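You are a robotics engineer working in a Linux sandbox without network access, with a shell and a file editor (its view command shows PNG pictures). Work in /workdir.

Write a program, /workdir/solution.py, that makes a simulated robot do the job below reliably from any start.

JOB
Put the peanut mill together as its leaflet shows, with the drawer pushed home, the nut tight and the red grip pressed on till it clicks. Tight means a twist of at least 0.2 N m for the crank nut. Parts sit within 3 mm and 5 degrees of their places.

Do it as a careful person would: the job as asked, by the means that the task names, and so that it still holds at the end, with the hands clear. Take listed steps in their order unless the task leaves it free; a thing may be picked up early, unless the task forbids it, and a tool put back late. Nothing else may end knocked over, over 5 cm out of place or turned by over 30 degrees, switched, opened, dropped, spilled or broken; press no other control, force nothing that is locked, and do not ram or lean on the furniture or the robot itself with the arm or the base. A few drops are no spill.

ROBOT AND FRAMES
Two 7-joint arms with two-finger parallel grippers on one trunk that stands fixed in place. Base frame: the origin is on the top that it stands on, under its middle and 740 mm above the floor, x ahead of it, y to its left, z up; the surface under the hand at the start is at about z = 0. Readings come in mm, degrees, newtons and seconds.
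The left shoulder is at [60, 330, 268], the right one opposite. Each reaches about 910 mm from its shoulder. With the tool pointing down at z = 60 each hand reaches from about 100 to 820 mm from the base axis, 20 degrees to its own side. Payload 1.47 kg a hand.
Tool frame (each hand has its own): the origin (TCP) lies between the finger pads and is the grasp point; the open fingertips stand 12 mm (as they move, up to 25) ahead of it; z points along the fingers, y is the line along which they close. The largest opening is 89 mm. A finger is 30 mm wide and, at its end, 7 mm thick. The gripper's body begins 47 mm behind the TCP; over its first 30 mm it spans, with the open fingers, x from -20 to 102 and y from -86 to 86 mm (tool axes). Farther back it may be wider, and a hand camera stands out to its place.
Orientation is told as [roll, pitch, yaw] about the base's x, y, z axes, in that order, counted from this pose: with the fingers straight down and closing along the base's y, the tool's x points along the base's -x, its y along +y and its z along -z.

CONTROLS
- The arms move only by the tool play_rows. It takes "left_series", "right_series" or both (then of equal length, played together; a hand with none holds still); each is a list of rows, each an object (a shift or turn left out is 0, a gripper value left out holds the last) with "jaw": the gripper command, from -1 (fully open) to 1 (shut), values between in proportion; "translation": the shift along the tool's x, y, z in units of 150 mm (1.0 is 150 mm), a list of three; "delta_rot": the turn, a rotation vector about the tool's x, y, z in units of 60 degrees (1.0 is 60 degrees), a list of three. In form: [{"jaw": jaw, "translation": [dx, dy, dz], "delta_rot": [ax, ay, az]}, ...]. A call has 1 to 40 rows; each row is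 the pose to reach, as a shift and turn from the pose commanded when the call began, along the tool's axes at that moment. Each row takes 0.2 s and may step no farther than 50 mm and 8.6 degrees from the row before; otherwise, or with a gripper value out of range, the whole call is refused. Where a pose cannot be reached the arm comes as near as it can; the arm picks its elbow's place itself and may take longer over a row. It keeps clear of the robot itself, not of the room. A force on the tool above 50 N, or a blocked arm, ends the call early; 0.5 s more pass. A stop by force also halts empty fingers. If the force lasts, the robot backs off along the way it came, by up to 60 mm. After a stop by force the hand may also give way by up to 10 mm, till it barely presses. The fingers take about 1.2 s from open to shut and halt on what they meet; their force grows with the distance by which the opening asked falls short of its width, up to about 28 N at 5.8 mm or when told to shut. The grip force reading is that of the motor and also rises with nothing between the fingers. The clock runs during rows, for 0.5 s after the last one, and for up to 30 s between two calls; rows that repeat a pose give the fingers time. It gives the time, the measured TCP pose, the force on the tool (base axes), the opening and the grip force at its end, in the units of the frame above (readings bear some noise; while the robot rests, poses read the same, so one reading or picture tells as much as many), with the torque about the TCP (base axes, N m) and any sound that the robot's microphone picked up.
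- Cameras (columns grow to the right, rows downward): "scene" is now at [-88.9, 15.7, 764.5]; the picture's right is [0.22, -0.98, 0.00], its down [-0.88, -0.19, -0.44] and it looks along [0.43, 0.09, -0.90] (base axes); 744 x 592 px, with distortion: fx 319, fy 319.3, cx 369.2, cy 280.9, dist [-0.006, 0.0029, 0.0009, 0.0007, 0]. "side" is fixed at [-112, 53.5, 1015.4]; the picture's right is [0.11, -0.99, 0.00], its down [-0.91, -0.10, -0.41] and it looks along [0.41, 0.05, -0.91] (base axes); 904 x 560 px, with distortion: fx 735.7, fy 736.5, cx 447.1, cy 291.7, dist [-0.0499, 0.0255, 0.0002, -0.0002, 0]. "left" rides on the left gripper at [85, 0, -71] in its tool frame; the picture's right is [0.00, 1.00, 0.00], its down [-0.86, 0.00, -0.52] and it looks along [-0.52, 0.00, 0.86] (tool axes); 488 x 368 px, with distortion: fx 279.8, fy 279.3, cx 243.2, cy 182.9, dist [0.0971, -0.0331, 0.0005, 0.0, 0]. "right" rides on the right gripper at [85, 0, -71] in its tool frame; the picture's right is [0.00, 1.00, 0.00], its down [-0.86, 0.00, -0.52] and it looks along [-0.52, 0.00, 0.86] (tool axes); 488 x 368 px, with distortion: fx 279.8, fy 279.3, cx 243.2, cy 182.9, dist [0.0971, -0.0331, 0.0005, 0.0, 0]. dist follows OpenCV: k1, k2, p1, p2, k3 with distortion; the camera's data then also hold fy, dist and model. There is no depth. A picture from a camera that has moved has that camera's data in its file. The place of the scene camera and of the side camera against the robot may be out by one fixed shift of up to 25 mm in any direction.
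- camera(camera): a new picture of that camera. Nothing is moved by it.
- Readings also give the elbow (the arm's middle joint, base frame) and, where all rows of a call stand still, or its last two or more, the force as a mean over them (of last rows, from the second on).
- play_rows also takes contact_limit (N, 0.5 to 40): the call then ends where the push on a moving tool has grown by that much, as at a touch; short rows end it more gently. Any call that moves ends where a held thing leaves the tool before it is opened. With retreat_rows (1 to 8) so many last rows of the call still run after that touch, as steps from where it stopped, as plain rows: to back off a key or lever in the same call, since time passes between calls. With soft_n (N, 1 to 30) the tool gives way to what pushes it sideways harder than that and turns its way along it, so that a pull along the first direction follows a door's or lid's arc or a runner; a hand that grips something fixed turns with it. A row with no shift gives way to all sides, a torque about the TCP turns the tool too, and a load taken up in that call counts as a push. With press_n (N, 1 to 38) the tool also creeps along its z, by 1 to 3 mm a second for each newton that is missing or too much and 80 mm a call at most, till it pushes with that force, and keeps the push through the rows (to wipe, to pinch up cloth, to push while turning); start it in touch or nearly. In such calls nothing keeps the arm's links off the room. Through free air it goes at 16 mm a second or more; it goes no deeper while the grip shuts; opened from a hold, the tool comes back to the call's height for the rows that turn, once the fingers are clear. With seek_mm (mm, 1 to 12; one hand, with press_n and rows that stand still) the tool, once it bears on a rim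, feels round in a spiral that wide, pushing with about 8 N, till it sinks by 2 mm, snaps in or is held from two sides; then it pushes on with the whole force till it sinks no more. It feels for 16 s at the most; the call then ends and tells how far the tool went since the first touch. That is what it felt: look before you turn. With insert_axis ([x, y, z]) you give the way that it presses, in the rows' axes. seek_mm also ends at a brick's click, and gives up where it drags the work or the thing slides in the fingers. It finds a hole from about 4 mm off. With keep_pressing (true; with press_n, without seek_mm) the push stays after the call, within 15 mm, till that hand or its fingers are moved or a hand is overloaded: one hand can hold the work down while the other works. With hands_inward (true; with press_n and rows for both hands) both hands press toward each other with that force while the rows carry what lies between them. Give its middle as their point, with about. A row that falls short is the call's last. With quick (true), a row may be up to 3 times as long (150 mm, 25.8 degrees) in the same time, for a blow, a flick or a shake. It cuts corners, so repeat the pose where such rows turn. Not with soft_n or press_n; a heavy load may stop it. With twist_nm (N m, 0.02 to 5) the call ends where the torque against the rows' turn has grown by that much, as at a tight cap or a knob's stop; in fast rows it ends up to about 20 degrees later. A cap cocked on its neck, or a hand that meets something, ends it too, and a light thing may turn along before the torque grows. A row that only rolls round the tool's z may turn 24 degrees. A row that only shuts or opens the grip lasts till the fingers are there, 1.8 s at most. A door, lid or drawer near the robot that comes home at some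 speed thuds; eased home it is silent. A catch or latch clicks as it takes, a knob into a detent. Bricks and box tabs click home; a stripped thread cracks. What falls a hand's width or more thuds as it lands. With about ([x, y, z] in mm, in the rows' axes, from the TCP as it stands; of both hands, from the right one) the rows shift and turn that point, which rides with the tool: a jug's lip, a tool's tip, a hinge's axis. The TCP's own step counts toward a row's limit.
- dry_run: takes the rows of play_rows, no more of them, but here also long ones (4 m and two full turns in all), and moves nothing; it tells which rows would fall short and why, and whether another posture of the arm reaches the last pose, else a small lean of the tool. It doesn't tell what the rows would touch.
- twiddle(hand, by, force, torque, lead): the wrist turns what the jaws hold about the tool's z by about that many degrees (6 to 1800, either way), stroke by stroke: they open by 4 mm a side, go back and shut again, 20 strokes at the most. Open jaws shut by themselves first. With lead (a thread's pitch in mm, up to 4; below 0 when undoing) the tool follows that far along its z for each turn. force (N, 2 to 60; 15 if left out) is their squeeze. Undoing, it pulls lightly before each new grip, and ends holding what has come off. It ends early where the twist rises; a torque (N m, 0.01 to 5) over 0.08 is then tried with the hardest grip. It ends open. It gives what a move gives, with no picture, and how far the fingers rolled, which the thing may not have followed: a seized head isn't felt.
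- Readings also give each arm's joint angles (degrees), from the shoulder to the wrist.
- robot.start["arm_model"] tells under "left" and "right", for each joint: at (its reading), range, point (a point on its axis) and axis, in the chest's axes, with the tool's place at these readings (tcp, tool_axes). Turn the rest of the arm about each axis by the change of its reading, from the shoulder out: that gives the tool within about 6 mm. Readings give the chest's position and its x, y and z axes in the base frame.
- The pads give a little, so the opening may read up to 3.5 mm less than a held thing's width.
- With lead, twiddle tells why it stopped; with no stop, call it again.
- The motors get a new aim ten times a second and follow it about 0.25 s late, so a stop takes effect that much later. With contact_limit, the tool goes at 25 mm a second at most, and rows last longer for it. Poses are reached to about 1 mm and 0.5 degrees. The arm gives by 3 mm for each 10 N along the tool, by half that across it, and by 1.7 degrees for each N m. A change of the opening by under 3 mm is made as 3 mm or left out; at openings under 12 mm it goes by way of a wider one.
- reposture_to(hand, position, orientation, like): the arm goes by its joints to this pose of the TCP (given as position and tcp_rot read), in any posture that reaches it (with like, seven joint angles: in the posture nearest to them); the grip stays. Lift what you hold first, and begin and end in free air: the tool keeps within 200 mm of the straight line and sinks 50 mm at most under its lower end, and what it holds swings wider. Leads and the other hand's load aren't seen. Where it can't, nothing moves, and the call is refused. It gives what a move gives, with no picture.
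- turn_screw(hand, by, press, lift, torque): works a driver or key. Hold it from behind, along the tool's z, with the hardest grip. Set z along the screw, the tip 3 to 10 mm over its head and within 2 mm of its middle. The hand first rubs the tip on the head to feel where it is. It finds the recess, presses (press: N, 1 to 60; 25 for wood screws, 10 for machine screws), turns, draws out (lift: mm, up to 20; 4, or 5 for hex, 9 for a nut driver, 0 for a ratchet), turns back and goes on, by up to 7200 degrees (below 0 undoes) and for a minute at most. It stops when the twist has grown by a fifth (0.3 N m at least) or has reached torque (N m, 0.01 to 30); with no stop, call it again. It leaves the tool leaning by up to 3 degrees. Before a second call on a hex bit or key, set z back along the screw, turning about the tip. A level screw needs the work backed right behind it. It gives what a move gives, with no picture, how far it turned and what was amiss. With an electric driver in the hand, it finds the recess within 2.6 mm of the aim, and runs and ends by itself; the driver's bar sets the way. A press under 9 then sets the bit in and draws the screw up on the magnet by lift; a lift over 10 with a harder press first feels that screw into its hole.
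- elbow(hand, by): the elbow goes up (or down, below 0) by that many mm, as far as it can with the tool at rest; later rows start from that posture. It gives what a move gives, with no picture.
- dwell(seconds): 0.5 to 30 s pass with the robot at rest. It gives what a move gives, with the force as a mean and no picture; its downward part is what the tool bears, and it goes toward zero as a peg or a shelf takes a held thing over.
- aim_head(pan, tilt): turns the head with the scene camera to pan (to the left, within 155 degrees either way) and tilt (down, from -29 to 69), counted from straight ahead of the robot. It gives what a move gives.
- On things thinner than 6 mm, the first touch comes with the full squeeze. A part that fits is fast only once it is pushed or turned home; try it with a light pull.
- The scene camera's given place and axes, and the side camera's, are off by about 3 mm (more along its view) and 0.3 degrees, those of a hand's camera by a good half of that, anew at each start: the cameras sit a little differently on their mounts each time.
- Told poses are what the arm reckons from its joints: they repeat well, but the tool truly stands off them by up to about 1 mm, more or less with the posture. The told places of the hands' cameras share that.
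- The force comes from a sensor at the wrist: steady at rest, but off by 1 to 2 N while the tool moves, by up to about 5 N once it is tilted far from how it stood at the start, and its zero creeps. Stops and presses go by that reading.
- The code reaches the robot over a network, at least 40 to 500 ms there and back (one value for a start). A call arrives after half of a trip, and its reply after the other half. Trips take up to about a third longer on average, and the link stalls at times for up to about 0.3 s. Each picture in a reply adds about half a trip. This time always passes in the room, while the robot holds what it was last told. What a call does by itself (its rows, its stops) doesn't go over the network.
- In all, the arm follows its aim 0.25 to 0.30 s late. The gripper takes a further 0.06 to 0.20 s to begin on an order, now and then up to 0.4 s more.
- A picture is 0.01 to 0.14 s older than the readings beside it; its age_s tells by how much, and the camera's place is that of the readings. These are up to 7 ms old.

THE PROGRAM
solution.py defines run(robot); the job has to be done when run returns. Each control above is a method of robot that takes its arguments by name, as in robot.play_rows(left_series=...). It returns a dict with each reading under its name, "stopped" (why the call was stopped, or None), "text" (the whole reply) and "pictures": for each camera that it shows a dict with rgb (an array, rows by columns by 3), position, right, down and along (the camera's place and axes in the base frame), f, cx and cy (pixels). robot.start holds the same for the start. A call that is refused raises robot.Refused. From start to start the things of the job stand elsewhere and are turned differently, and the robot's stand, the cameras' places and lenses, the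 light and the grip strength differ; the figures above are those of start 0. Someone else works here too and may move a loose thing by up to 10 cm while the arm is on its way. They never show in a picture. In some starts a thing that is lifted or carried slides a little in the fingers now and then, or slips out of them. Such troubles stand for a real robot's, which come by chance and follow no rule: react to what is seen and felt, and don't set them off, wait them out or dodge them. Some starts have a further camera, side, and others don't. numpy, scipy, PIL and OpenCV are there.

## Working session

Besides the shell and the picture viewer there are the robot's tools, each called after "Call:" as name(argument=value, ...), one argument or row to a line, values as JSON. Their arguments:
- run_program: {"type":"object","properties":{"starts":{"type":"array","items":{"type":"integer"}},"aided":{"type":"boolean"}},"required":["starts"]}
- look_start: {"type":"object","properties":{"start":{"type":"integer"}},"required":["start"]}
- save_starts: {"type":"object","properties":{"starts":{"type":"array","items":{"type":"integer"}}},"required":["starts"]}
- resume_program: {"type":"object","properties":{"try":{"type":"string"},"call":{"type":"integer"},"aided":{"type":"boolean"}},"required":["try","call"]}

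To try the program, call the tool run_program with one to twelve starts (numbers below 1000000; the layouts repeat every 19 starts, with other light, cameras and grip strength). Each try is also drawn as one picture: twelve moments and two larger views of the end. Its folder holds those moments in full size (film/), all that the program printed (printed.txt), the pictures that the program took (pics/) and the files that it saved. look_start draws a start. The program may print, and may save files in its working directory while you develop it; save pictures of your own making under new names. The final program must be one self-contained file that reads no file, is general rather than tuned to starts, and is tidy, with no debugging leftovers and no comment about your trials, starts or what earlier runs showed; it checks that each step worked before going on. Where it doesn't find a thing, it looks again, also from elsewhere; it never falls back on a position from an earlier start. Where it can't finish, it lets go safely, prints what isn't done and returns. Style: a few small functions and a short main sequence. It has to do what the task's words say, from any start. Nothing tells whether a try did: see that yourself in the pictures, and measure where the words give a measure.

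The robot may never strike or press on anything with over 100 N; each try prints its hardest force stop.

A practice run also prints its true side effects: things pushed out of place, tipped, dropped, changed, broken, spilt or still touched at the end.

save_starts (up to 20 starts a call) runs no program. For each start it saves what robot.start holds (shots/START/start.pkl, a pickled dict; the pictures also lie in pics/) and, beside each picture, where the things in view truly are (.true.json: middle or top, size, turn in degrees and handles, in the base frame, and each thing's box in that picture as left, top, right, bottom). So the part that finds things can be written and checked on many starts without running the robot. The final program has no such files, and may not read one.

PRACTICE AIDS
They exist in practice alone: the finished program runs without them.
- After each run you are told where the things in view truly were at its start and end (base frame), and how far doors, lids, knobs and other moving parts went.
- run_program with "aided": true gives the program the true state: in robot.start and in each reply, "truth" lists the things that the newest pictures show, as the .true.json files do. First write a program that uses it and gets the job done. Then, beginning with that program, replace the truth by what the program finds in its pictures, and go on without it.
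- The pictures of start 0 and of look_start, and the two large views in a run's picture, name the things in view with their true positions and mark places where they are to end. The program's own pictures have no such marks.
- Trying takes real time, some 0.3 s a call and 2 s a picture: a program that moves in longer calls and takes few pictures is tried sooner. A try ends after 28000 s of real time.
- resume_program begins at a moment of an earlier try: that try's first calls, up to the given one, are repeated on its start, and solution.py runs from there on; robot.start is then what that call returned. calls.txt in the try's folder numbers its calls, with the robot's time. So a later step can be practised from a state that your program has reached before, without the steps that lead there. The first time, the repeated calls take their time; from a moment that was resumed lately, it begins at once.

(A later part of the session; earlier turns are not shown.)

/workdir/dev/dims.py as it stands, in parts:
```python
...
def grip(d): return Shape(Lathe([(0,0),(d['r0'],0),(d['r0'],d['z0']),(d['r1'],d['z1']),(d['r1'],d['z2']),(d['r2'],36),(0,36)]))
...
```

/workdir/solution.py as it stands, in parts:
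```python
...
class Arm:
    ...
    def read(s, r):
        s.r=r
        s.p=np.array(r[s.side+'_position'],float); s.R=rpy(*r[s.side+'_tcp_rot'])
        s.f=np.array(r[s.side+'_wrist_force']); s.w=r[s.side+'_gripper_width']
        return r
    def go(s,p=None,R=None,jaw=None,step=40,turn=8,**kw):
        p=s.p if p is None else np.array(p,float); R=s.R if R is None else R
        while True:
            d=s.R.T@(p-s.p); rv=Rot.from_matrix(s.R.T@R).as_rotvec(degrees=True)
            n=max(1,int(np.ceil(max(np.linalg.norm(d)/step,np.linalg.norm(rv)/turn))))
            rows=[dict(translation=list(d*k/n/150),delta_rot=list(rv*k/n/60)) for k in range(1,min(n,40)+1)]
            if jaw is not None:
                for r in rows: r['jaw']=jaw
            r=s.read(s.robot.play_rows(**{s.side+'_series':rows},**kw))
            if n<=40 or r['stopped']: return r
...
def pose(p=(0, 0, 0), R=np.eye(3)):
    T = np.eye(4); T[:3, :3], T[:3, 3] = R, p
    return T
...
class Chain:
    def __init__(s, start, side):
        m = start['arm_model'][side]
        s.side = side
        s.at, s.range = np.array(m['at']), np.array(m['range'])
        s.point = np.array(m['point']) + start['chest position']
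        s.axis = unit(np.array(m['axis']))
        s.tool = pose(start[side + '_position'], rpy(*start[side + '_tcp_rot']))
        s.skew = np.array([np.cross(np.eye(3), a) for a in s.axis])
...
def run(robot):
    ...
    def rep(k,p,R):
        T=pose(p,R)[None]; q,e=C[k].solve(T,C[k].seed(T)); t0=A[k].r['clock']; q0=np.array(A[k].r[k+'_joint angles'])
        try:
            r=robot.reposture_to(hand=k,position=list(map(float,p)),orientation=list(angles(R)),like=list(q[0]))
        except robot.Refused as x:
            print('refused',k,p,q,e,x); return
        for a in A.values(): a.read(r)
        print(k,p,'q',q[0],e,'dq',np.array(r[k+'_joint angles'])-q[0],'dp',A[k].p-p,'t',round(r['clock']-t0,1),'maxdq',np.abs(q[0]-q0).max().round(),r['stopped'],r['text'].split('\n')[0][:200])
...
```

View /workdir/v/m.png

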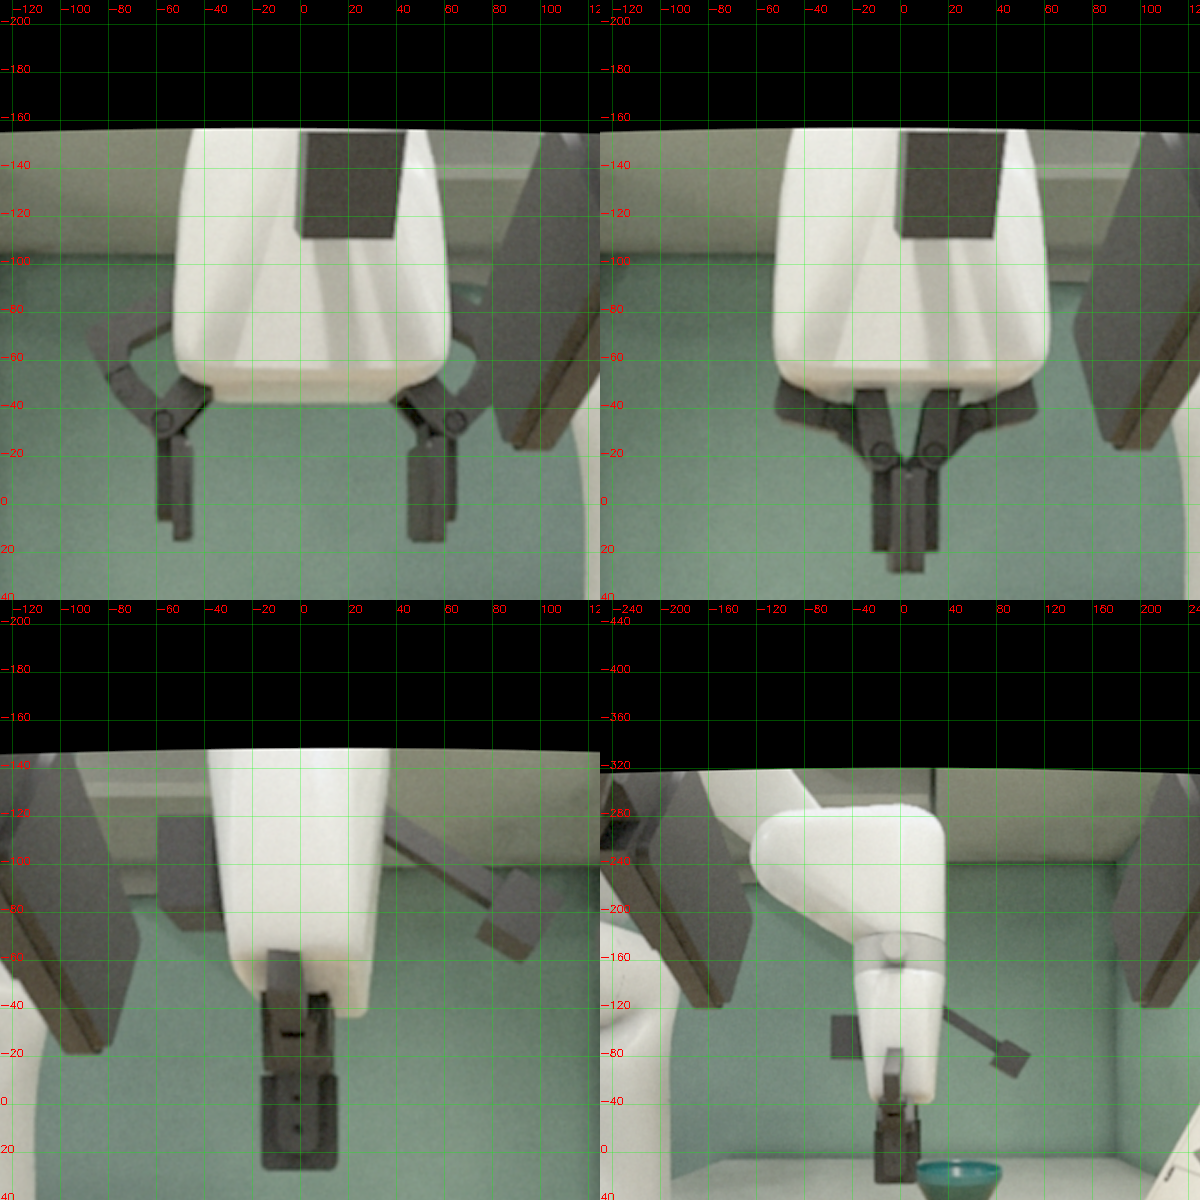

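```bash
mkdir -p /workdir/src; cd /workdir; cat > src/a_geo.py <<'EOF'
"""Assembles the peanut mill: drawer, ring, spindle, hopper, guide, crank, nut, grip.

Lengths are in mm, angles in degrees, poses are 4x4 matrices. Parts are found by fitting
the edges of their shapes to the hand cameras' pictures.
"""
import itertools

import cv2
import numpy as np
from scipy.sparse.csgraph import dijkstra
from scipy.spatial.transform import Rotation

# ---------------------------------------------------------------- geometry

EYE = np.eye(4)
UP = np.array([0.0, 0.0, 1.0])
DOWN = np.diag([-1.0, 1.0, -1.0, 1.0])
inv = np.linalg.inv


class Trouble(Exception):
    """A step did not go as planned."""


def norm(v):
    return np.linalg.norm(v, axis=-1)


def unit(v):
    return v / (norm(v)[..., None] + 1e-12)


def shift(x=0.0, y=0.0, z=0.0):
    T = np.eye(4)
    T[:3, 3] = x, y, z
    return T


def turn(x=0.0, y=0.0, z=0.0):
    """The turn by a rotation vector."""
    T = np.eye(4)
    T[:3, :3] = cv2.Rodrigues(np.radians([x, y, z]))[0]
    return T


def apply(T, points):
    return np.asarray(points) @ T[:3, :3].T + T[:3, 3]


def turn_of(T):
    return Rotation.from_matrix(T[..., :3, :3]).as_rotvec(degrees=True)


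def tilt_of(T):
    return np.degrees(np.arccos(np.clip(T[2, 2], -1, 1)))


def heading(v):
    return np.degrees(np.arctan2(v[1], v[0]))


def wrap(angle, period=360):
    return (angle + period / 2) % period - period / 2


def flat(x, y, z, yaw=0.0):
    return shift(x, y, z) @ turn(z=yaw)


class Box:
    def __init__(self, x, y, z, at=EYE):
        self.lo, self.hi = np.array([x, y, z], float).T
        self.at, self.back = at, inv(at)
        points, ways = [], []
        for k in range(3):
            n = max(1, int((self.hi[k] - self.lo[k]) / 2.5))
            along = self.lo[k] + (np.arange(n) + 0.5) / n * (self.hi[k] - self.lo[k])
            for corner in itertools.product(*[r for j, r in enumerate((x, y, z)) if j != k]):
                points.append(np.insert(np.tile(np.array(corner, float), (n, 1)), k, along, 1))
                ways.append(np.tile(EYE[k, :3], (n, 1)))
        self.points, self.ways = np.vstack(points), np.vstack(ways)

    def gap(self, points):
        q = np.abs(points - (self.lo + self.hi) / 2) - (self.hi - self.lo) / 2
        return norm(np.maximum(q, 0)) + np.minimum(q.max(-1), 0)

    def edges(self, eye):
        return self.points, self.ways


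class Lathe:
    """A solid of revolution about z; the profile (r, z) runs counter-clockwise."""

    def __init__(self, *profile, at=EYE):
        self.profile = np.array(profile, float)
        self.at, self.back = at, inv(at)
        points, ways = [], []
        for r, z in self.profile[self.profile[:, 0] > 0]:
            a = np.linspace(0, 2 * np.pi, max(16, int(2.5 * r)), endpoint=False)
            points.append(np.c_[r * np.cos(a), r * np.sin(a), 0 * a + z])
            ways.append(np.c_[-np.sin(a), np.cos(a), 0 * a])
        self.points, self.ways = np.vstack(points), np.vstack(ways)
        self.lo = np.array([0, self.profile[:, 1].min() - 30])
        solid = np.zeros(np.ceil((self.profile.max(0) + 30 - self.lo) * 8).astype(int)[::-1], np.uint8)
        cv2.fillPoly(solid, [np.round((self.profile - self.lo) * 8).astype(np.int32)], 1)
        outside, inside = (cv2.distanceTransform(m, cv2.DIST_L2, 5) for m in (1 - solid, solid))
        self.table = (outside - inside) / 8

    def gap(self, points):
        q = (np.stack([np.hypot(points[..., 0], points[..., 1]), points[..., 2]], -1) - self.lo) * 8
        k = np.clip(q, 0, np.array(self.table.shape[::-1]) - 1)
        cell = np.round(k).astype(int)
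        return self.table[cell[..., 1], cell[..., 0]] + norm(q - k) / 8

    def edges(self, eye):
        """The rims, and the outline of each outer face as seen from the eye."""
        points, ways = [self.points], [self.ways]
        far, towards = np.hypot(*eye[:2]) + 1e-9, np.arctan2(eye[1], eye[0])
        for a, b in zip(self.profile, np.roll(self.profile, -1, 0)):
            dr, dz = b - a
            cos = (a[0] + dr / dz * (eye[2] - a[1])) / far if dz > 0.5 else 1
            if abs(cos) < 1:
                n = max(1, int(norm(b - a) / 2))
                line = a + (b - a) * (np.arange(n)[:, None] + 0.5) / n
                for t in towards + np.arccos(cos), towards - np.arccos(cos):
                    plane = np.array([[np.cos(t), np.sin(t), 0], [0, 0, 1]])
                    points.append(line @ plane)
                    ways.append(np.tile(unit(b - a) @ plane, (n, 1)))
        return np.vstack(points), np.vstack(ways)


def tube(inner, outer, z0, z1, at=EYE):
    return Lathe((inner, z0), (outer, z0), (outer, z1), (inner, z1), at=at)


class Shape:
    SIGHT = np.cumsum(np.minimum(1.0 + 0.2 * np.arange(55), 2.8))

    def __init__(self, *solids):
        self.solids, self.seen = solids, {}
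        points = np.vstack([apply(s.at, s.points) for s in solids])
        self.middle = (points.min(0) + points.max(0)) / 2
        self.radius = norm(points - self.middle).max()
        self.hull = points[np.unique(np.round(points / 9), axis=0, return_index=True)[1]]
        self.points = points

    def gap(self, points):
        return np.min([s.gap(apply(s.back, points)) for s in self.solids], 0)

    def hides(self, points, eye, depth=0.3):
        return (self.gap(points[:, None] + unit(eye - points)[:, None] * self.SIGHT[:, None]) < -depth).any(1)

    def edges(self, eye):
        """Points on the edges that the eye sees, and the edges' directions there."""
        found = [(s, *s.edges(apply(s.back, eye))) for s in self.solids]
        points = np.vstack([apply(s.at, p) for s, p, _ in found])
        ways = np.vstack([w @ s.at[:3, :3].T for s, _, w in found])
        seen = ~self.hides(points, eye)
        return points[seen], ways[seen]
EOF
cat > src/b_parts.py <<'EOF'


# ---------------------------------------------------------------- the parts (z up, origin under the middle)

SHAPES = {
    "body": Shape(Box((-70, 70), (-70, 70), (0, 10)), Box((-51, -29), (-51, 51), (10, 57)),
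                  Box((29, 51), (-51, 51), (10, 57)), Box((-51, 51), (45, 51), (10, 57)), Box((-51, 51), (-51, 51), (57, 68)), tube(26.8, 35.5, 68, 76)),
    "drawer": Shape(Box((-27, 27), (-32, 58), (0, 38)), Box((-35, 35), (-39, -32), (0, 43)), tube(0, 10, 39, 58, shift(z=21) @ turn(90))),
    "ring": Shape(tube(19.5, 26, 0, 22)),
    "spindle": Shape(Lathe((0, 0), (4, 0), (4, 9), (16, 9), (8, 31), (6, 31), (6, 101), (3, 101), (3, 113), (0, 113))),
    "hopper": Shape(Lathe((26.8, 0), (31, 0), (31, 14), (50, 46), (50, 56), (47.5, 56), (47.5, 46), (26.8, 14))),
    "guide": Shape(tube(43, 54.5, 0, 10), tube(6.8, 11, 5, 20.5)),
    "crank": Shape(tube(4.6, 10.5, 0, 12), Box((9, 79), (-7, 7), (0, 8)), tube(0, 3.5, 8, 24, shift(72))),
    "nut": Shape(tube(3.8, 14, 0, 14)),
    "grip": Shape(tube(0, 14, 0, 36)),
}
EOF
cat > src/d_arm.py <<'EOF'


# ---------------------------------------------------------------- arms

CAMERA = np.array([85.0, 0.0, -71.0])
CAMERA_LOOKS = np.array([-0.516, 0.0, 0.857])
WIDEST = 88.8
PALM = np.array([(0, y, -73, 27) for y in (-27, 0, 27)] + [(0, y, -108, 35) for y in (-20, 20)]
                + [(x, y, -56, 10) for x in (-15, 15) for y in (-42, -20, 0, 20, 42)]
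                + [(0, 0, -145, 44), (-42, 0, -96, 22), (89, 0, -79, 21), (60, 0, -100, 11)], float)
# Balls round the arm's links: link, place from the shoulder with all joints at zero, radius.
LINKS = np.array([(0, 0, 0, z, 62) for z in (-230, -160, -90)] + [(1, 0, y, 0, 55) for y in (-35, 35)]
                 + [(1, 0, 0, z, 62) for z in (70, 140)] + [(2, 15, 0, 220, 60)]
                 + [(3, 52, y, 293, 52) for y in (-35, 35)] + [(3, -15, 0, z, 55) for z in (340, 400, 460)]
                 + [(4, -25, 0, z, 58) for z in (520, 580)] + [(4, -25, y, 635, 48) for y in (-35, 35)]
                 + [(5, -100, 0, z, 42) for z in (635, 685)], float)
POST = np.array([(0, 0, 40, 62), (5, 0, 110, 62)] + [(-50 - z / 9, 0, z, 48) for z in range(150, 850, 60)], float)


def fingertip(width):
    """How far the fingertips stand ahead of the TCP at this opening."""
    return np.sqrt(55 ** 2 - (width / 2 - 8.9) ** 2) - 30


def hand_balls(width):
    """Balls (x, y, z, radius) that fill the gripper, in the tool's frame."""
    finger = np.array([(x, 3.5, -z, 3.5) for x in (-11.8, -6, 0, 6, 11.8) for z in (3.3, 10, 17, 24, 31, 38)]
                      + [(x, 7.5, -z, 7) for x in (-3, 3) for z in (15, 25, 35)]
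                      + [(-6, 14, -47, 10), (6, 14, -47, 10), (0, 26, -59, 10), (0, 34, -70, 10), (0, 33, -84, 10)])
    finger += 0, width / 2, fingertip(width), 0
    return np.vstack([finger, finger * (1, -1, 1, 1), PALM])


def ball_gap(a, b):
    return (norm(a[:, :, None, :3] - b[..., None, :, :3]) - a[:, :, None, 3] - b[..., None, :, 3]).min((1, 2))


class Arm:
    def __init__(self, cell, side):
        self.cell, self.side, self.held = cell, side, None
        start = cell.robot.start
        model = start["arm_model"][side]
        self.read(start)
        self.zero, self.range = np.array(model["at"]), np.array(model["range"])
        self.point, self.axis = np.array(model["point"]) + start["chest position"], unit(np.array(model["axis"]))
        self.tool, self.cross = self.T, np.array([np.cross(EYE[:3, :3], a) for a in self.axis])
        self.link = LINKS[:, 0].astype(int)
        upright = inv(self.frames(np.zeros(7))[0, self.link])
        self.link_balls = (upright @ np.c_[LINKS[:, 1:4] + self.point[0], np.ones(len(LINKS))][..., None])
        self.lens = EYE

    def read(self, reply):
        self.T = shift(*reply[self.side + "_position"])
        self.T[:3, :3] = Rotation.from_euler("xyz", reply[self.side + "_tcp_rot"], degrees=True).as_matrix()
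        self.T = self.T @ DOWN
        self.q, self.force = (np.array(reply[self.side + k], float) for k in ("_joint angles", "_wrist_force"))
        self.width = reply[self.side + "_gripper_width"]

    # Kinematics, for many postures at once.

    def frames(self, q):
        a = np.radians(np.atleast_2d(q) - self.zero)[..., None, None]
        G = np.tile(EYE, a.shape[:2] + (1, 1))
        G[..., :3, :3] += np.sin(a) * self.cross + (1 - np.cos(a)) * (self.cross @ self.cross)
        G[..., :3, 3] = self.point - (G[..., :3, :3] @ self.point[..., None])[..., 0]
        for j in range(1, 7):
            G[:, j] = G[:, j - 1] @ G[:, j]
        return G

    def tool_at(self, q):
        return self.frames(q)[:, 6] @ self.tool

    def solve(self, goals, q, rounds=14):
        """Postures near q for the tool poses, and which of them reach their pose."""
        q, stiff = np.array(q, float), np.array([1, 1, 0.3, 1, 1, 1, 1])
        for _ in range(rounds):
            G = self.frames(q)
            T = G[:, 6] @ self.tool
            axis = (G[..., :3, :3] @ self.axis[..., None])[..., 0]
            point = (G[..., :3, :3] @ self.point[..., None])[..., 0] + G[..., :3, 3]
            J = np.concatenate([np.cross(axis, T[:, None, :3, 3] - point), 250 * axis], 2) * stiff[:, None]
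            miss = np.c_[goals[:, :3, 3] - T[:, :3, 3], 250 * np.radians(turn_of(goals @ T.transpose(0, 2, 1) * np.pad(
                np.ones((3, 3)), (0, 1))) if False else turn_of(goals[:, :3, :3] @ T[:, :3, :3].transpose(0, 2, 1)))]
            step = np.degrees(J @ np.linalg.solve(J.transpose(0, 2, 1) @ J + 60 * np.eye(6), miss[..., None]))[..., 0]
            q += stiff * step / np.maximum(1, np.abs(step).max(1, keepdims=True) / 30)
            q[:, :6] = np.clip(q[:, :6], self.range[:6, 0] + 3, self.range[:6, 1] - 3)
        return q, norm(miss) < 1

    def postures(self, goals, swivel=0):
        """Postures for the tool poses with the elbow up, or swung aside."""
        out = goals[:, :2, 3] - 220 * goals[:, :2, 2] - self.point[0, :2]
        q = np.tile([0.0, 0, swivel, 125, 0, 55, 0], (len(goals), 1))
        q[:, 0] = heading(out.T) * self.axis[0, 2].round() - swivel
        q[:, 6] = self.axis[0, 2].round() * -turn_of(inv(self.tool_at(q)) @ goals)[:, 2] * self.axis[0, 2].round()
        q, reached = self.solve(goals, q, 24)
        q[:, 6] = wrap(q[:, 6])
        return q, reached & (np.abs(q[:, 6]) < 170)

    def balls(self, q, width):
        G, hand = self.frames(q), hand_balls(width)
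        links = (G[:, self.link] @ self.link_balls)[..., 0]
        links[..., 3] = LINKS[:, 4]
        tool = G[:, 6] @ self.tool
        fingers = np.c_[hand[:, :3], np.ones(len(hand))] @ tool.transpose(0, 2, 1)
        fingers[..., 3] = hand[:, 3]
        return links, fingers, tool

    def body_gap(self, q, other=True):
        """The clearance between this arm and the rest of the robot."""
        links, hand, _ = self.balls(q, 50)
        hand = hand[:, np.r_[0, 4, 39, 41, 45, 80, -len(PALM):0]]
        moving = np.concatenate([links[:, 7:], hand], 1)
        gap = np.minimum(ball_gap(moving, POST), ball_gap(moving[:, 6:], links[:, :7]) + 12)
        mate = self.cell.mate(self)
        theirs = np.concatenate(mate.balls(mate.q, mate.width)[:2], 1)[0]
        theirs = theirs[theirs[:, 3] > 8] if other else theirs[:5]
        return np.minimum(gap, ball_gap(np.concatenate([links[:, 5:7], moving], 1), theirs))

    def gap(self, q, width=None, skip=(), load=None):
        """The clearance of the arm, and of its load (name, pose in the tool's frame), from everything else."""
        links, hand, tool = self.balls(q, self.width if width is None else width)
        balls = [links[:, 5:] + (0, 0, 0, 8), hand]
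        if load:
            points = apply(load[1], SHAPES[load[0]].hull)
            balls.append(np.c_[points, np.ones(len(points))] @ tool.transpose(0, 2, 1))
            skip = (*skip, load[0])
        return np.minimum(self.cell.gap(np.concatenate(balls, 1), skip), self.body_gap(q))

    # Moves.

    def call(self, control, **arguments):
        reply = getattr(self.cell.robot, control)(**arguments)
        for arm in self.cell.arms:
            arm.read(reply)
        return reply

    def rows(self, goal, step=30, turning=8):
        move = inv(self.T) @ goal
        way, spin = move[:3, 3], turn_of(move)
        n = int(min(40, np.ceil(max(norm(way) / step, norm(spin) / turning, 1))))
        return [{"translation": list(way * k / n / 150), "delta_rot": list(spin * k / n / 60)} for k in range(1, n + 1)]

    def play(self, rows, **options):
        return self.call("play_rows", **{self.side + "_series": rows}, **options)

    def line(self, goal, step=30, turning=8, **options):
        return self.play(self.rows(goal, step, turning), **options)

    def jaws(self, width):
        return self.play([{"jaw": float(np.clip(1 - 2 * width / WIDEST, -1, 1))}])

    def free(self, a, b, margin):
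        """Whether the straight way between two postures keeps the margin, as far as its ends do."""
        share = np.linspace(0, 1, 3 + int(np.abs((b - a) * (1, 1, 1, 1, 0.6, 0.6, 0.25)).max() / 1.2))[:, None]
        q = a + (b - a) * share
        gap, place = self.gap(q, load=self.held), self.tool_at(q)[:, :3, 3]
        ends = [gap[k] - 2 + 0.15 * norm(place - place[k]) for k in (0, -1)]
        return (gap > np.minimum(margin, np.minimum(*ends))).all()

    def route(self, goal, margin, attempt):
        """The shortest free chain of postures to the goal."""
        ends = np.array([self.q, goal])
        rng, tools = np.random.default_rng(attempt), self.tool_at(ends)
        seeds = ends[0] + (ends[1] - ends[0]) * np.repeat([0, 0.33, 0.67, 1], 4)[:, None]
        lifted = self.tool_at(seeds)
        lifted[:, 2, 3] = np.minimum(tools[:, 2, 3].min() + np.tile([40, 80, 130, 190], 4), 270)
        vias, reached = self.solve(lifted, seeds)
        spread = seeds[rng.integers(16, size=40 * attempt)] + rng.normal(0, 18, (40 * attempt, 7))
        vias = np.vstack([vias[reached], np.clip(spread, self.range[:, 0] + 5, self.range[:, 1] - 5)])
        nodes = np.vstack([ends, vias[self.gap(vias, load=self.held) > margin] if len(vias) else vias])
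        cost, checked = 25 + norm((nodes[:, None] - nodes) * (1, 1, 1, 1, 0.7, 0.7, 0.4)), set()
        for _ in range(80):
            length, before = dijkstra(cost, indices=0, return_predecessors=True)
            if not np.isfinite(length[1]):
                break
            path = [1]
            while path[0]:
                path.insert(0, before[path[0]])
            for a, b in zip(path, path[1:]):
                if (a, b) not in checked and not self.free(nodes[a], nodes[b], margin):
                    cost[a, b] = cost[b, a] = 0
                    break
                checked.add((a, b))
            else:
                return nodes[path]
        return None

    def reposture(self, q):
        T = self.tool_at(q)[0] @ DOWN
        angles = Rotation.from_matrix(T[:3, :3]).as_euler("xyz", degrees=True)
        reply = self.call("reposture_to", hand=self.side, position=list(T[:3, 3]), orientation=list(angles), like=list(q))
        if reply["stopped"]:
            raise Trouble("the arm met something on its way")

    def travel(self, goal, margin=22):
        """Goes to a posture round whatever is in the way; False if there is no way."""
        for attempt in range(3):
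            path = self.route(goal, margin - 4 * attempt, attempt)
            try:
                for a, b in zip(path, path[1:]) if path is not None else ():
                    n = int(np.ceil(np.abs((b - a) / (60, 60, 90, 60, 90, 80, 360)).max() + 1e-6))
                    for k in range(1, n + 1):
                        self.reposture(a + (b - a) * k / n)
            except self.cell.robot.Refused:
                continue
            if path is not None:
                return True
        return False

    def park(self):
        q = np.array([-35 if self.side == "left" else -55, -15, 0, 130, 0, 66, np.clip(self.q[6], -120, 120)])
        if np.abs(q - self.q)[:6].max() > 8 and not self.travel(q):
            raise Trouble("the %s arm can't get out of the way" % self.side)


def facing(target, distance, yaw, pitch, roll=0):
    """The tool pose from which the hand's camera has the target in the middle; at pitch 31 it looks straight down."""
    T = turn(z=yaw) @ turn(y=pitch) @ turn(x=roll) @ DOWN
    return shift(*(target - apply(T, CAMERA + CAMERA_LOOKS * distance))) @ T
EOF
python3 - <<'EOF'
import re
s=open('/workdir/src/d_arm.py').read()
a=s.index("            miss = np.c_["); b=s.index("            step = np.degrees")
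s=s[:a]+"            spin = turn_of(goals[:, :3, :3] @ T[:, :3, :3].transpose(0, 2, 1))\n            miss = np.c_[goals[:, :3, 3] - T[:, :3, 3], 250 * np.radians(spin)]\n"+s[b:]
a=s.index("        q[:, 6] = self.axis[0, 2].round()"); b=s.index("        q, reached = self.solve(goals, q, 24)")
s=s[:a]+"        q[:, 6] = np.sign(self.axis[6] @ self.tool[:3, 2]) * turn_of(inv(self.tool_at(q)) @ goals)[:, 2]\n"+s[b:]
s=s.replace("heading(out.T) * self.axis[0, 2].round() - swivel","heading(out.T) * np.sign(self.axis[0, 2]) - swivel")
open('/workdir/src/d_arm.py','w').write(s)
EOF
cat > dev/cell0.py <<'EOF'

class Cell:
    def __init__(self, robot):
        self.robot, self.poses = robot, {}
        self.board = flat(345, 0, 0)
        self.arms = [Arm(self, side) for side in ("left", "right")]
    def mate(self, arm): return self.arms[arm is self.arms[0]]
    def gap(self, balls, skip=()):
        P, r = balls[..., :3], balls[..., 3]
        x, y, z = np.moveaxis(P, -1, 0)
        bx, by, _ = np.moveaxis(apply(inv(self.board), P), -1, 0)
        outside = lambda *d: norm(np.maximum(np.stack(d, -1), 0)) + np.minimum(np.max(d, 0), 0)
        gap = np.min([z, outside(np.abs(bx) - 170, np.abs(by) - 380, z - 12),
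                      outside((174 + 0.5 * z - bx) * 0.89, np.abs(by) - 290, z - 270), 365 - bx, 700 - by,
                      outside(-10 - bx, 585 - z), outside(500 - by, 585 - z), outside(x + 200, z - 370)], 0)
        for name, T in self.poses.items():
            shape = SHAPES[name]
            near = norm(P - apply(T, shape.middle)) - r < shape.radius + 30
            if name not in skip and near.any():
                gap[near] = np.minimum(gap[near], shape.gap(apply(inv(T), P[near])))
        return (gap - r).min(1)
EOF
cat src/a_geo.py src/b_parts.py src/d_arm.py dev/cell0.py > solution.py; cat >> solution.py <<'EOF'
import pickle,time
NAMES={'peanut mill body':'body','meal drawer':'drawer','grinding ring':'ring','grinding spindle':'spindle','mill hopper':'hopper','spindle guide':'guide','mill crank':'crank','crank nut':'nut','crank grip':'grip'}
def run(robot):
    np.set_printoptions(precision=1,suppress=True,linewidth=150)
    cell=Cell(robot); L,R=cell.arms; shots=[]
    tr=robot.start['truth']; tr=tr['things'] if isinstance(tr,dict) else tr
    for t in tr:
        if t['name']=='peanut mill board': cell.board=flat(*t['centre'][:2],0,t['yaw']+90)
        if t['name'] in NAMES:
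            n=NAMES[t['name']]; T=shift(*t['centre'])@turn(z=t['yaw'])
            if t['tilt']>45: T=T@turn(-97) if n=='spindle' else T@turn(y=-82)
            cell.poses[n]=T@shift(*-SHAPES[n].middle)
    print(list(cell.poses))
    for arm,names in ((L,['body','drawer','guide','hopper']),(R,['body','ring','spindle','crank','nut','grip'])):
        cell.mate(arm).park()
        for n in names:
            target=apply(cell.poses[n],SHAPES[n].middle)
            got=[]
            for k,yaw in enumerate(np.arange(0,360,45)*(1 if arm is L else -1)):
                if n=='body' and arm is R and k%2: continue
                c=[facing(target,d+SHAPES[n].radius*.5,yaw,p+dp) for p in [(25,-30,0,-35,31,-20,5,-40)[k]] for dp in (0,10,20,30) for d in (115,130,150,180)]
                q,ok=arm.postures(np.array(c)); ok&=arm.gap(q)>12
                if not ok.any(): print('no view',n,yaw); continue
                i=np.argmax(ok); t0=time.time()
                if not arm.travel(q[i]): print('no way',n,yaw); continue
                r=robot.camera(camera=arm.side)
                shots.append((n,arm.side,r['pictures'][arm.side],arm.T,cell.poses[n]))
                print(n,yaw,i,arm.q,arm.q-q[i])
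    T=R.T@shift(0,0,-30)
    for k in range(4): R.line(T); print('res',(inv(T)@R.T)[:3,3],turn_of(inv(T)@R.T))
    for k in range(6):
        a=R.T; R.play([dict(translation=[0.3/150,0,0])]); print('step',(inv(a)@R.T)[:3,3])
    pickle.dump(shots,open('shots.pkl','wb'))
EOF
cat > dev/t3.py <<'EOF'
import sys,pickle,time; sys.path.insert(0,'/workdir')
from solution import *
np.set_printoptions(precision=1,suppress=True,linewidth=150)
class Rb: pass
for i in range(19):
    r=Rb(); r.start=pickle.load(open(f'/workdir/shots/{i}/start.pkl','rb')); c=Cell(r)
    c.board=flat(320 if i in(4,10,16,17) else 370,0,0)
    for a in c.arms:
        q,ok=a.postures(a.T[None]); t=time.time()
        p=a.route(np.array([-35 if a.side == "left" else -55, -15, 0, 130, 0, 66, np.clip(a.q[6], -120, 120)]),22,0)
        print(i,a.side,a.gap(a.q),a.body_gap(a.q),ok,None if p is None else len(p),round(time.time()-t,2))
EOF
python3 dev/t3.py
```

```text
0 left [-14.9] [137.5] [ True] None 0.02
0 right [20.5] [131.2] [ True] None 0.09
1 left [-11.9] [181.7] [ True] None 0.02
1 right [16.3] [193.] [ True] None 0.07
2 left [-6.6] [101.7] [ True] None 0.03
2 right [-22.1] [99.5] [ True] None 0.1
3 left [-8.8] [202.4] [ True] None 0.03
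3 right [-20.9] [78.2] [False] None 0.05
4 left [-10.2] [157.2] [ True] None 0.02
4 right [-25.6] [141.3] [ True] None 0.03
5 left [-34.8] [175.7] [ True] 2 0.02
5 right [-21.9] [199.3] [ True] None 0.06
6 left [0.4] [173.9] [ True] None 0.03
6 right [12.7] [174.4] [ True] None 0.08
7 left [-3.4] [190.2] [ True] None 0.02
7 right [-2.6] [176.2] [ True] None 0.09
8 left [-1.] [113.4] [ True] None 0.03
8 right [-26.9] [119.8] [ True] None 0.08
9 left [-4.4] [146.1] [ True] None 0.03
9 right [6.3] [146.2] [ True] None 0.1
10 left [-17.8] [173.5] [ True] None 0.02
10 right [-14.9] [180.1] [ True] None 0.03
11 left [-3.4] [125.6] [ True] None 0.03
11 right [-14.] [126.] [ True] None 0.1
12 left [-11.8] [138.2] [ True] None 0.02
12 right [-23.8] [130.] [ True] None 0.1
13 left [-16.9] [217.9] [ True] None 0.02
13 right [1.8] [100.6] [False] None 0.04
14 left [4.2] [209.3] [ True] None 0.03
14 right [26.7] [194.7] [ True] 2 0.01
15 left [-1.4] [202.1] [ True] None 0.06
15 right [-34.3] [81.4] [False] None 0.04
16 left [-35.2] [130.9] [ True] None 0.02
16 right [-15.3] [133.1] [ True] None 0.02
17 left [-6.2] [124.5] [ True] None 0.02
17 right [-24.8] [118.6] [ True] None 0.02
18 left [4.6] [164.4] [ True] None 0.03
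18 right [-6.9] [164.5] [ True] None 0.08
```

```bash
cd /workdir; python3 - <<'EOF'
s=open('src/d_arm.py').read()
s=s.replace("[(4, -25, y, 635, 48) for y in (-35, 35)]","[(4, -25, y, 635, 45) for y in (-35, 35)]").replace("links[:, 5:] + (0, 0, 0, 8)","links[:, 5:]").replace("gap[k] - 2 + 0.15 *","gap[k] - 2 + 0.08 *")
open('src/d_arm.py','w').write(s)
s=open('dev/cell0.py').read()
s=s.replace("outside(-10 - bx, 585 - z), outside(500 - by, 585 - z)","outside(-bx, 590 - z), outside(510 - by, 590 - z)")
open('dev/cell0.py','w').write(s)
s=open('solution.py').read(); t=s[s.index('import pickle,time'):]
t=t.replace("    print(list(cell.poses))\n","    print(list(cell.poses))\n    for a in cell.arms: a.line(shift(-20,0,235-a.T[2,3])@a.T)\n")
open('solution.py','w').write(''.join(open(f).read() for f in('src/a_geo.py','src/b_parts.py','src/d_arm.py','dev/cell0.py'))+t)
s=open('dev/t3.py').read()
s=s.replace("    for a in c.arms:\n","    for a in c.arms: a.T=shift(-20,0,235-a.T[2,3])@a.T; a.q=a.solve(a.T[None],a.q[None])[0][0]\n    for a in c.arms:\n").replace("round(time.time()-t,2))","round(time.time()-t,2),end=' | ' if a.side=='left' else '\\n')")
open('dev/t3.py','w').write(s)
EOF
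python3 dev/t3.py
```

```text
0 left [43.] [129.8] [ True] 2 0.02 | 0 right [105.1] [129.1] [ True] 2 0.02
1 left [49.2] [172.1] [ True] 2 0.02 | 1 right [102.4] [132.5] [ True] 2 0.02
2 left [77.7] [99.7] [ True] 2 0.02 | 2 right [80.3] [99.7] [ True] 2 0.02
3 left [86.9] [172.3] [ True] 2 0.02 | 3 right [62.7] [62.7] [False] 2 0.01
4 left [64.1] [155.2] [ True] None 0.06 | 4 right [71.5] [93.2] [ True] 2 0.02
5 left [-8.2] [143.3] [ True] 2 0.02 | 5 right [35.1] [196.5] [ True] 2 0.02
6 left [58.6] [151.5] [ True] 2 0.02 | 6 right [83.4] [83.4] [ True] 2 0.02
7 left [50.9] [170.2] [ True] 2 0.02 | 7 right [65.3] [151.6] [ True] 2 0.02
8 left [59.4] [106.2] [ True] 2 0.02 | 8 right [74.3] [106.1] [ True] 2 0.02
9 left [69.5] [145.8] [ True] 2 0.02 | 9 right [91.8] [91.8] [ True] 2 0.02
10 left [39.1] [149.4] [ True] 2 0.02 | 10 right [48.1] [154.4] [ True] None 0.38
11 left [66.6] [125.8] [ True] 2 0.02 | 11 right [84.4] [123.1] [ True] 2 0.02
12 left [65.6] [126.1] [ True] 2 0.02 | 12 right [79.5] [126.1] [ True] 2 0.02
13 left [63.8] [193.4] [ True] 2 0.02 | 13 right [66.2] [85.7] [False] 2 0.02
14 left [43.2] [146.6] [ True] 2 0.02 | 14 right [99.8] [171.6] [ True] 2 0.01
15 left [87.] [172.] [ True] 2 0.02 | 15 right [65.6] [65.6] [False] 2 0.01
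16 left [-9.2] [131.3] [ True] None 0.02 | 16 right [38.6] [131.3] [ True] None 0.06
17 left [49.3] [116.2] [ True] None 0.06 | 17 right [75.9] [116.2] [ True] 2 0.02
18 left [49.7] [145.7] [ True] 2 0.02 | 18 right [88.1] [111.4] [ True] 2 0.02
```

Call:
run_program(
  starts=[1],
  aided=true,
)

```text
start 1: the program ran to its end; ended at 266 s after 201 calls; force stops 0; side effects: none; picture: runs/007_start1/film.png
truly, at the start (base frame, mm): peanut mill body middle [332.0, 32.0, 50.0], turned -93.0 degrees; meal drawer middle [245.0, 262.0, 34.0], turned 98.0 degrees; grinding ring middle [214.0, -300.0, 23.0], turned 77.0 degrees; grinding spindle middle [462.0, -186.0, 69.0], turned 100.0 degrees; mill hopper middle [401.0, 317.0, 40.0], turned 12.0 degrees; spindle guide middle [436.0, 181.0, 22.0], turned -93.0 degrees; mill crank middle [440.0, -277.0, 24.0], turned -23.0 degrees; crank nut middle [328.0, -118.0, 19.0], turned -141.0 degrees; crank grip middle [228.0, 24.0, 25.0], turned -55.0 degrees; peanut mill leaflet middle [646.0, 62.0, 133.0], turned -90.0 degrees; peanut mill board middle [342.0, 31.0, 12.0], turned -93.0 degrees; roast peanut dish middle [452.0, -259.0, 649.0], turned -90.0 degrees; lid finial middle [440.0, 67.0, 647.0], turned -90.0 degrees; new year tray board middle [560.0, -103.0, 626.0], turned -90.0 degrees; green pea dish middle [452.0, -353.0, 649.0], turned -90.0 degrees; new year tray middle [580.0, -85.0, 643.0], turned -90.0 degrees
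truly, at the end (base frame, mm): peanut mill body middle [332.0, 32.0, 50.0], turned -93.0 degrees; meal drawer middle [245.0, 262.0, 34.0], turned 98.0 degrees; grinding ring middle [214.0, -300.0, 23.0], turned 77.0 degrees; grinding spindle middle [462.0, -186.0, 69.0], turned 100.0 degrees; mill hopper middle [401.0, 317.0, 40.0], turned 12.0 degrees; spindle guide middle [436.0, 181.0, 22.0], turned -93.0 degrees; mill crank middle [440.0, -277.0, 24.0], turned -23.0 degrees; crank nut middle [328.0, -118.0, 19.0], turned -141.0 degrees; crank grip middle [228.0, 24.0, 25.0], turned -55.0 degrees; peanut mill board middle [342.0, 31.0, 12.0], turned -93.0 degrees; peanut mill leaflet middle [646.0, 62.0, 133.0], turned -90.0 degrees
-3.6 155.6  97.5  16.3  60.9] [-0.8 -0.1  0.7  0.1  0.4  0.2 -0.5]
no view crank 0
crank -45 3 [ 26.4 -13.6   2.8 157.7 -49.6  38.1 -65.2] [-2.2 -0.2  2.1  0.2  0.5 -0.5 -0.3]
crank -90 0 [  9.4   0.1  -3.6 146.3   0.   33.8 -84. ] [ 3.5  0.1 -3.6 -0.2 -0.1  0.2  0.1]
crank -135 8 [ 11.3   7.7   0.5 134.2 -10.6  51.4 -25.7] [-0.6  0.2  0.6 -0.3 -0.2  0.3 -0. ]
crank -180 0 [ -3.7  -0.7  25.2 174.5  25.8 -25.4  -4.8] [ 2.1  0.4 -1.9 -0.1  0.7 -0.4 -0.6]
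crank -225 0 [ -2.    9.2   2.5 132.8  17.2  53.7  33.4] [-2.5  0.1  2.4 -0.1 -0.5  0.1  0.2]
crank -270 0 [  6.8   1.5   5.7 144.6  -9.1  35.2 109.9] [-5.6 -0.1  5.7  0.  -0.5  0.   0.4]
crank -315 0 [  3.   -5.5  -4.6 158.9  95.9  27.7  44.1] [ 1.9  0.2 -2.  -0.1 -0.4  0.   0.2]
nut 0 0 [  26.1   16.2    2.8  129.7   13.2   56.8 -160.6] [-2.6 -0.1  2.8  0.3 -0.8 -0.5  0.5]
nut -45 0 [ 45.3   0.    6.8 150.7 -46.2  43.5 -44.8] [-6.7 -0.1  6.7  0.1 -0.2 -0.   0. ]
nut -90 0 [ 40.2  -6.   -5.1 157.7  -0.7  28.2 -54.4] [ 4.8 -0.1 -5.1  0.1 -0.8 -0.1  0.3]
nut -135 0 [ 39.5  19.9   0.7 121.9  -2.9  73.2  -3. ] [-0.7  0.1  0.7  0.1 -0.1 -0.   0.1]
nut -180 1 [ 43.1 -11.4   3.1 166.7 -84.6  21.2 126. ] [ 0.2 -0.1 -0.5  0.1 -0.3 -0.2 -0.3]
nut -225 0 [ 38.4  -1.   -7.4 150.2  31.   40.   50.5] [ 7.3 -0.1 -7.4 -0.  -0.1  0.   0. ]
nut -270 0 [ 39.4   1.1   3.4 148.9  -6.8  33.5 138.5] [-3.4 -0.   3.4  0.  -0.1 -0.1 -0.1]
nut -315 8 [ 43.9  -7.    2.  167.2  35.3  -0.1 145.9] [-4.6  0.3  6.1 -0.7  6.6  0.6 -4.7]
grip 0 3 [  51.     8.5    0.4  126.2   21.8   63.4 -141.7] [-0.3  0.   0.4 -0.1  0.1  0.1 -0.2]
grip -45 1 [ 76.5  13.4   2.3 128.8 -29.4  59.5 -36.1] [-2.4  0.2  2.4 -0.1 -0.5  0.3  0.4]
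grip -90 3 [ 67.4  -2.8  -1.9 140.   -0.2  42.7 -24.6] [ 2.  -0.1 -1.9  0.1 -0.3 -0.1 -0. ]
grip -135 12 [ 63.3   2.8   1.4 143.6   2.6  38.4  17.6] [-1.5  0.1  1.4 -0.  -0.2  0.1 -0. ]
grip -180 0 [ 72.3   4.9   8.5 148.3 -59.4  37.  132.4] [-8.3 -0.1  8.2  0.1 -0.9  0.3  0.4]
grip -225 4 [ 61.8   2.2   1.8 146.1  19.2  29.8  92. ] [-1.8 -0.   1.7 -0.  -0.   0.1 -0.2]
grip -270 3 [ 59.1  -3.    6.1 139.   -2.4  48.5 157. ] [-6.2 -0.   6.1 -0.   0.5 -0.1 -0.3]
grip -315 1 [  57.9   -6.2    7.4  157.8 -126.8   15.5  -35.6] [ 0.7  0.1 -0.8 -0.1  0.8 -0.1 -0.8]
res [ 0.3 -0.4 -0.3] [-0.  0. -0.]
res [-0.1 -0.2 -0.1] [-0.  0. -0.]
res [ 0.3  0.3 -0.4] [-0.   0.1 -0. ]
res [-0.7  0.6  0.5] [0.1 0.  0.1]
step [ 1.6 -0.9  0.1]
step [-0.2  0.   0. ]
step [ 0.  0. -0.]
step [ 0.  0. -0.]
step [ 0.7  1.1 -0.3]
step [-0.1 -0.1  0. ]
```

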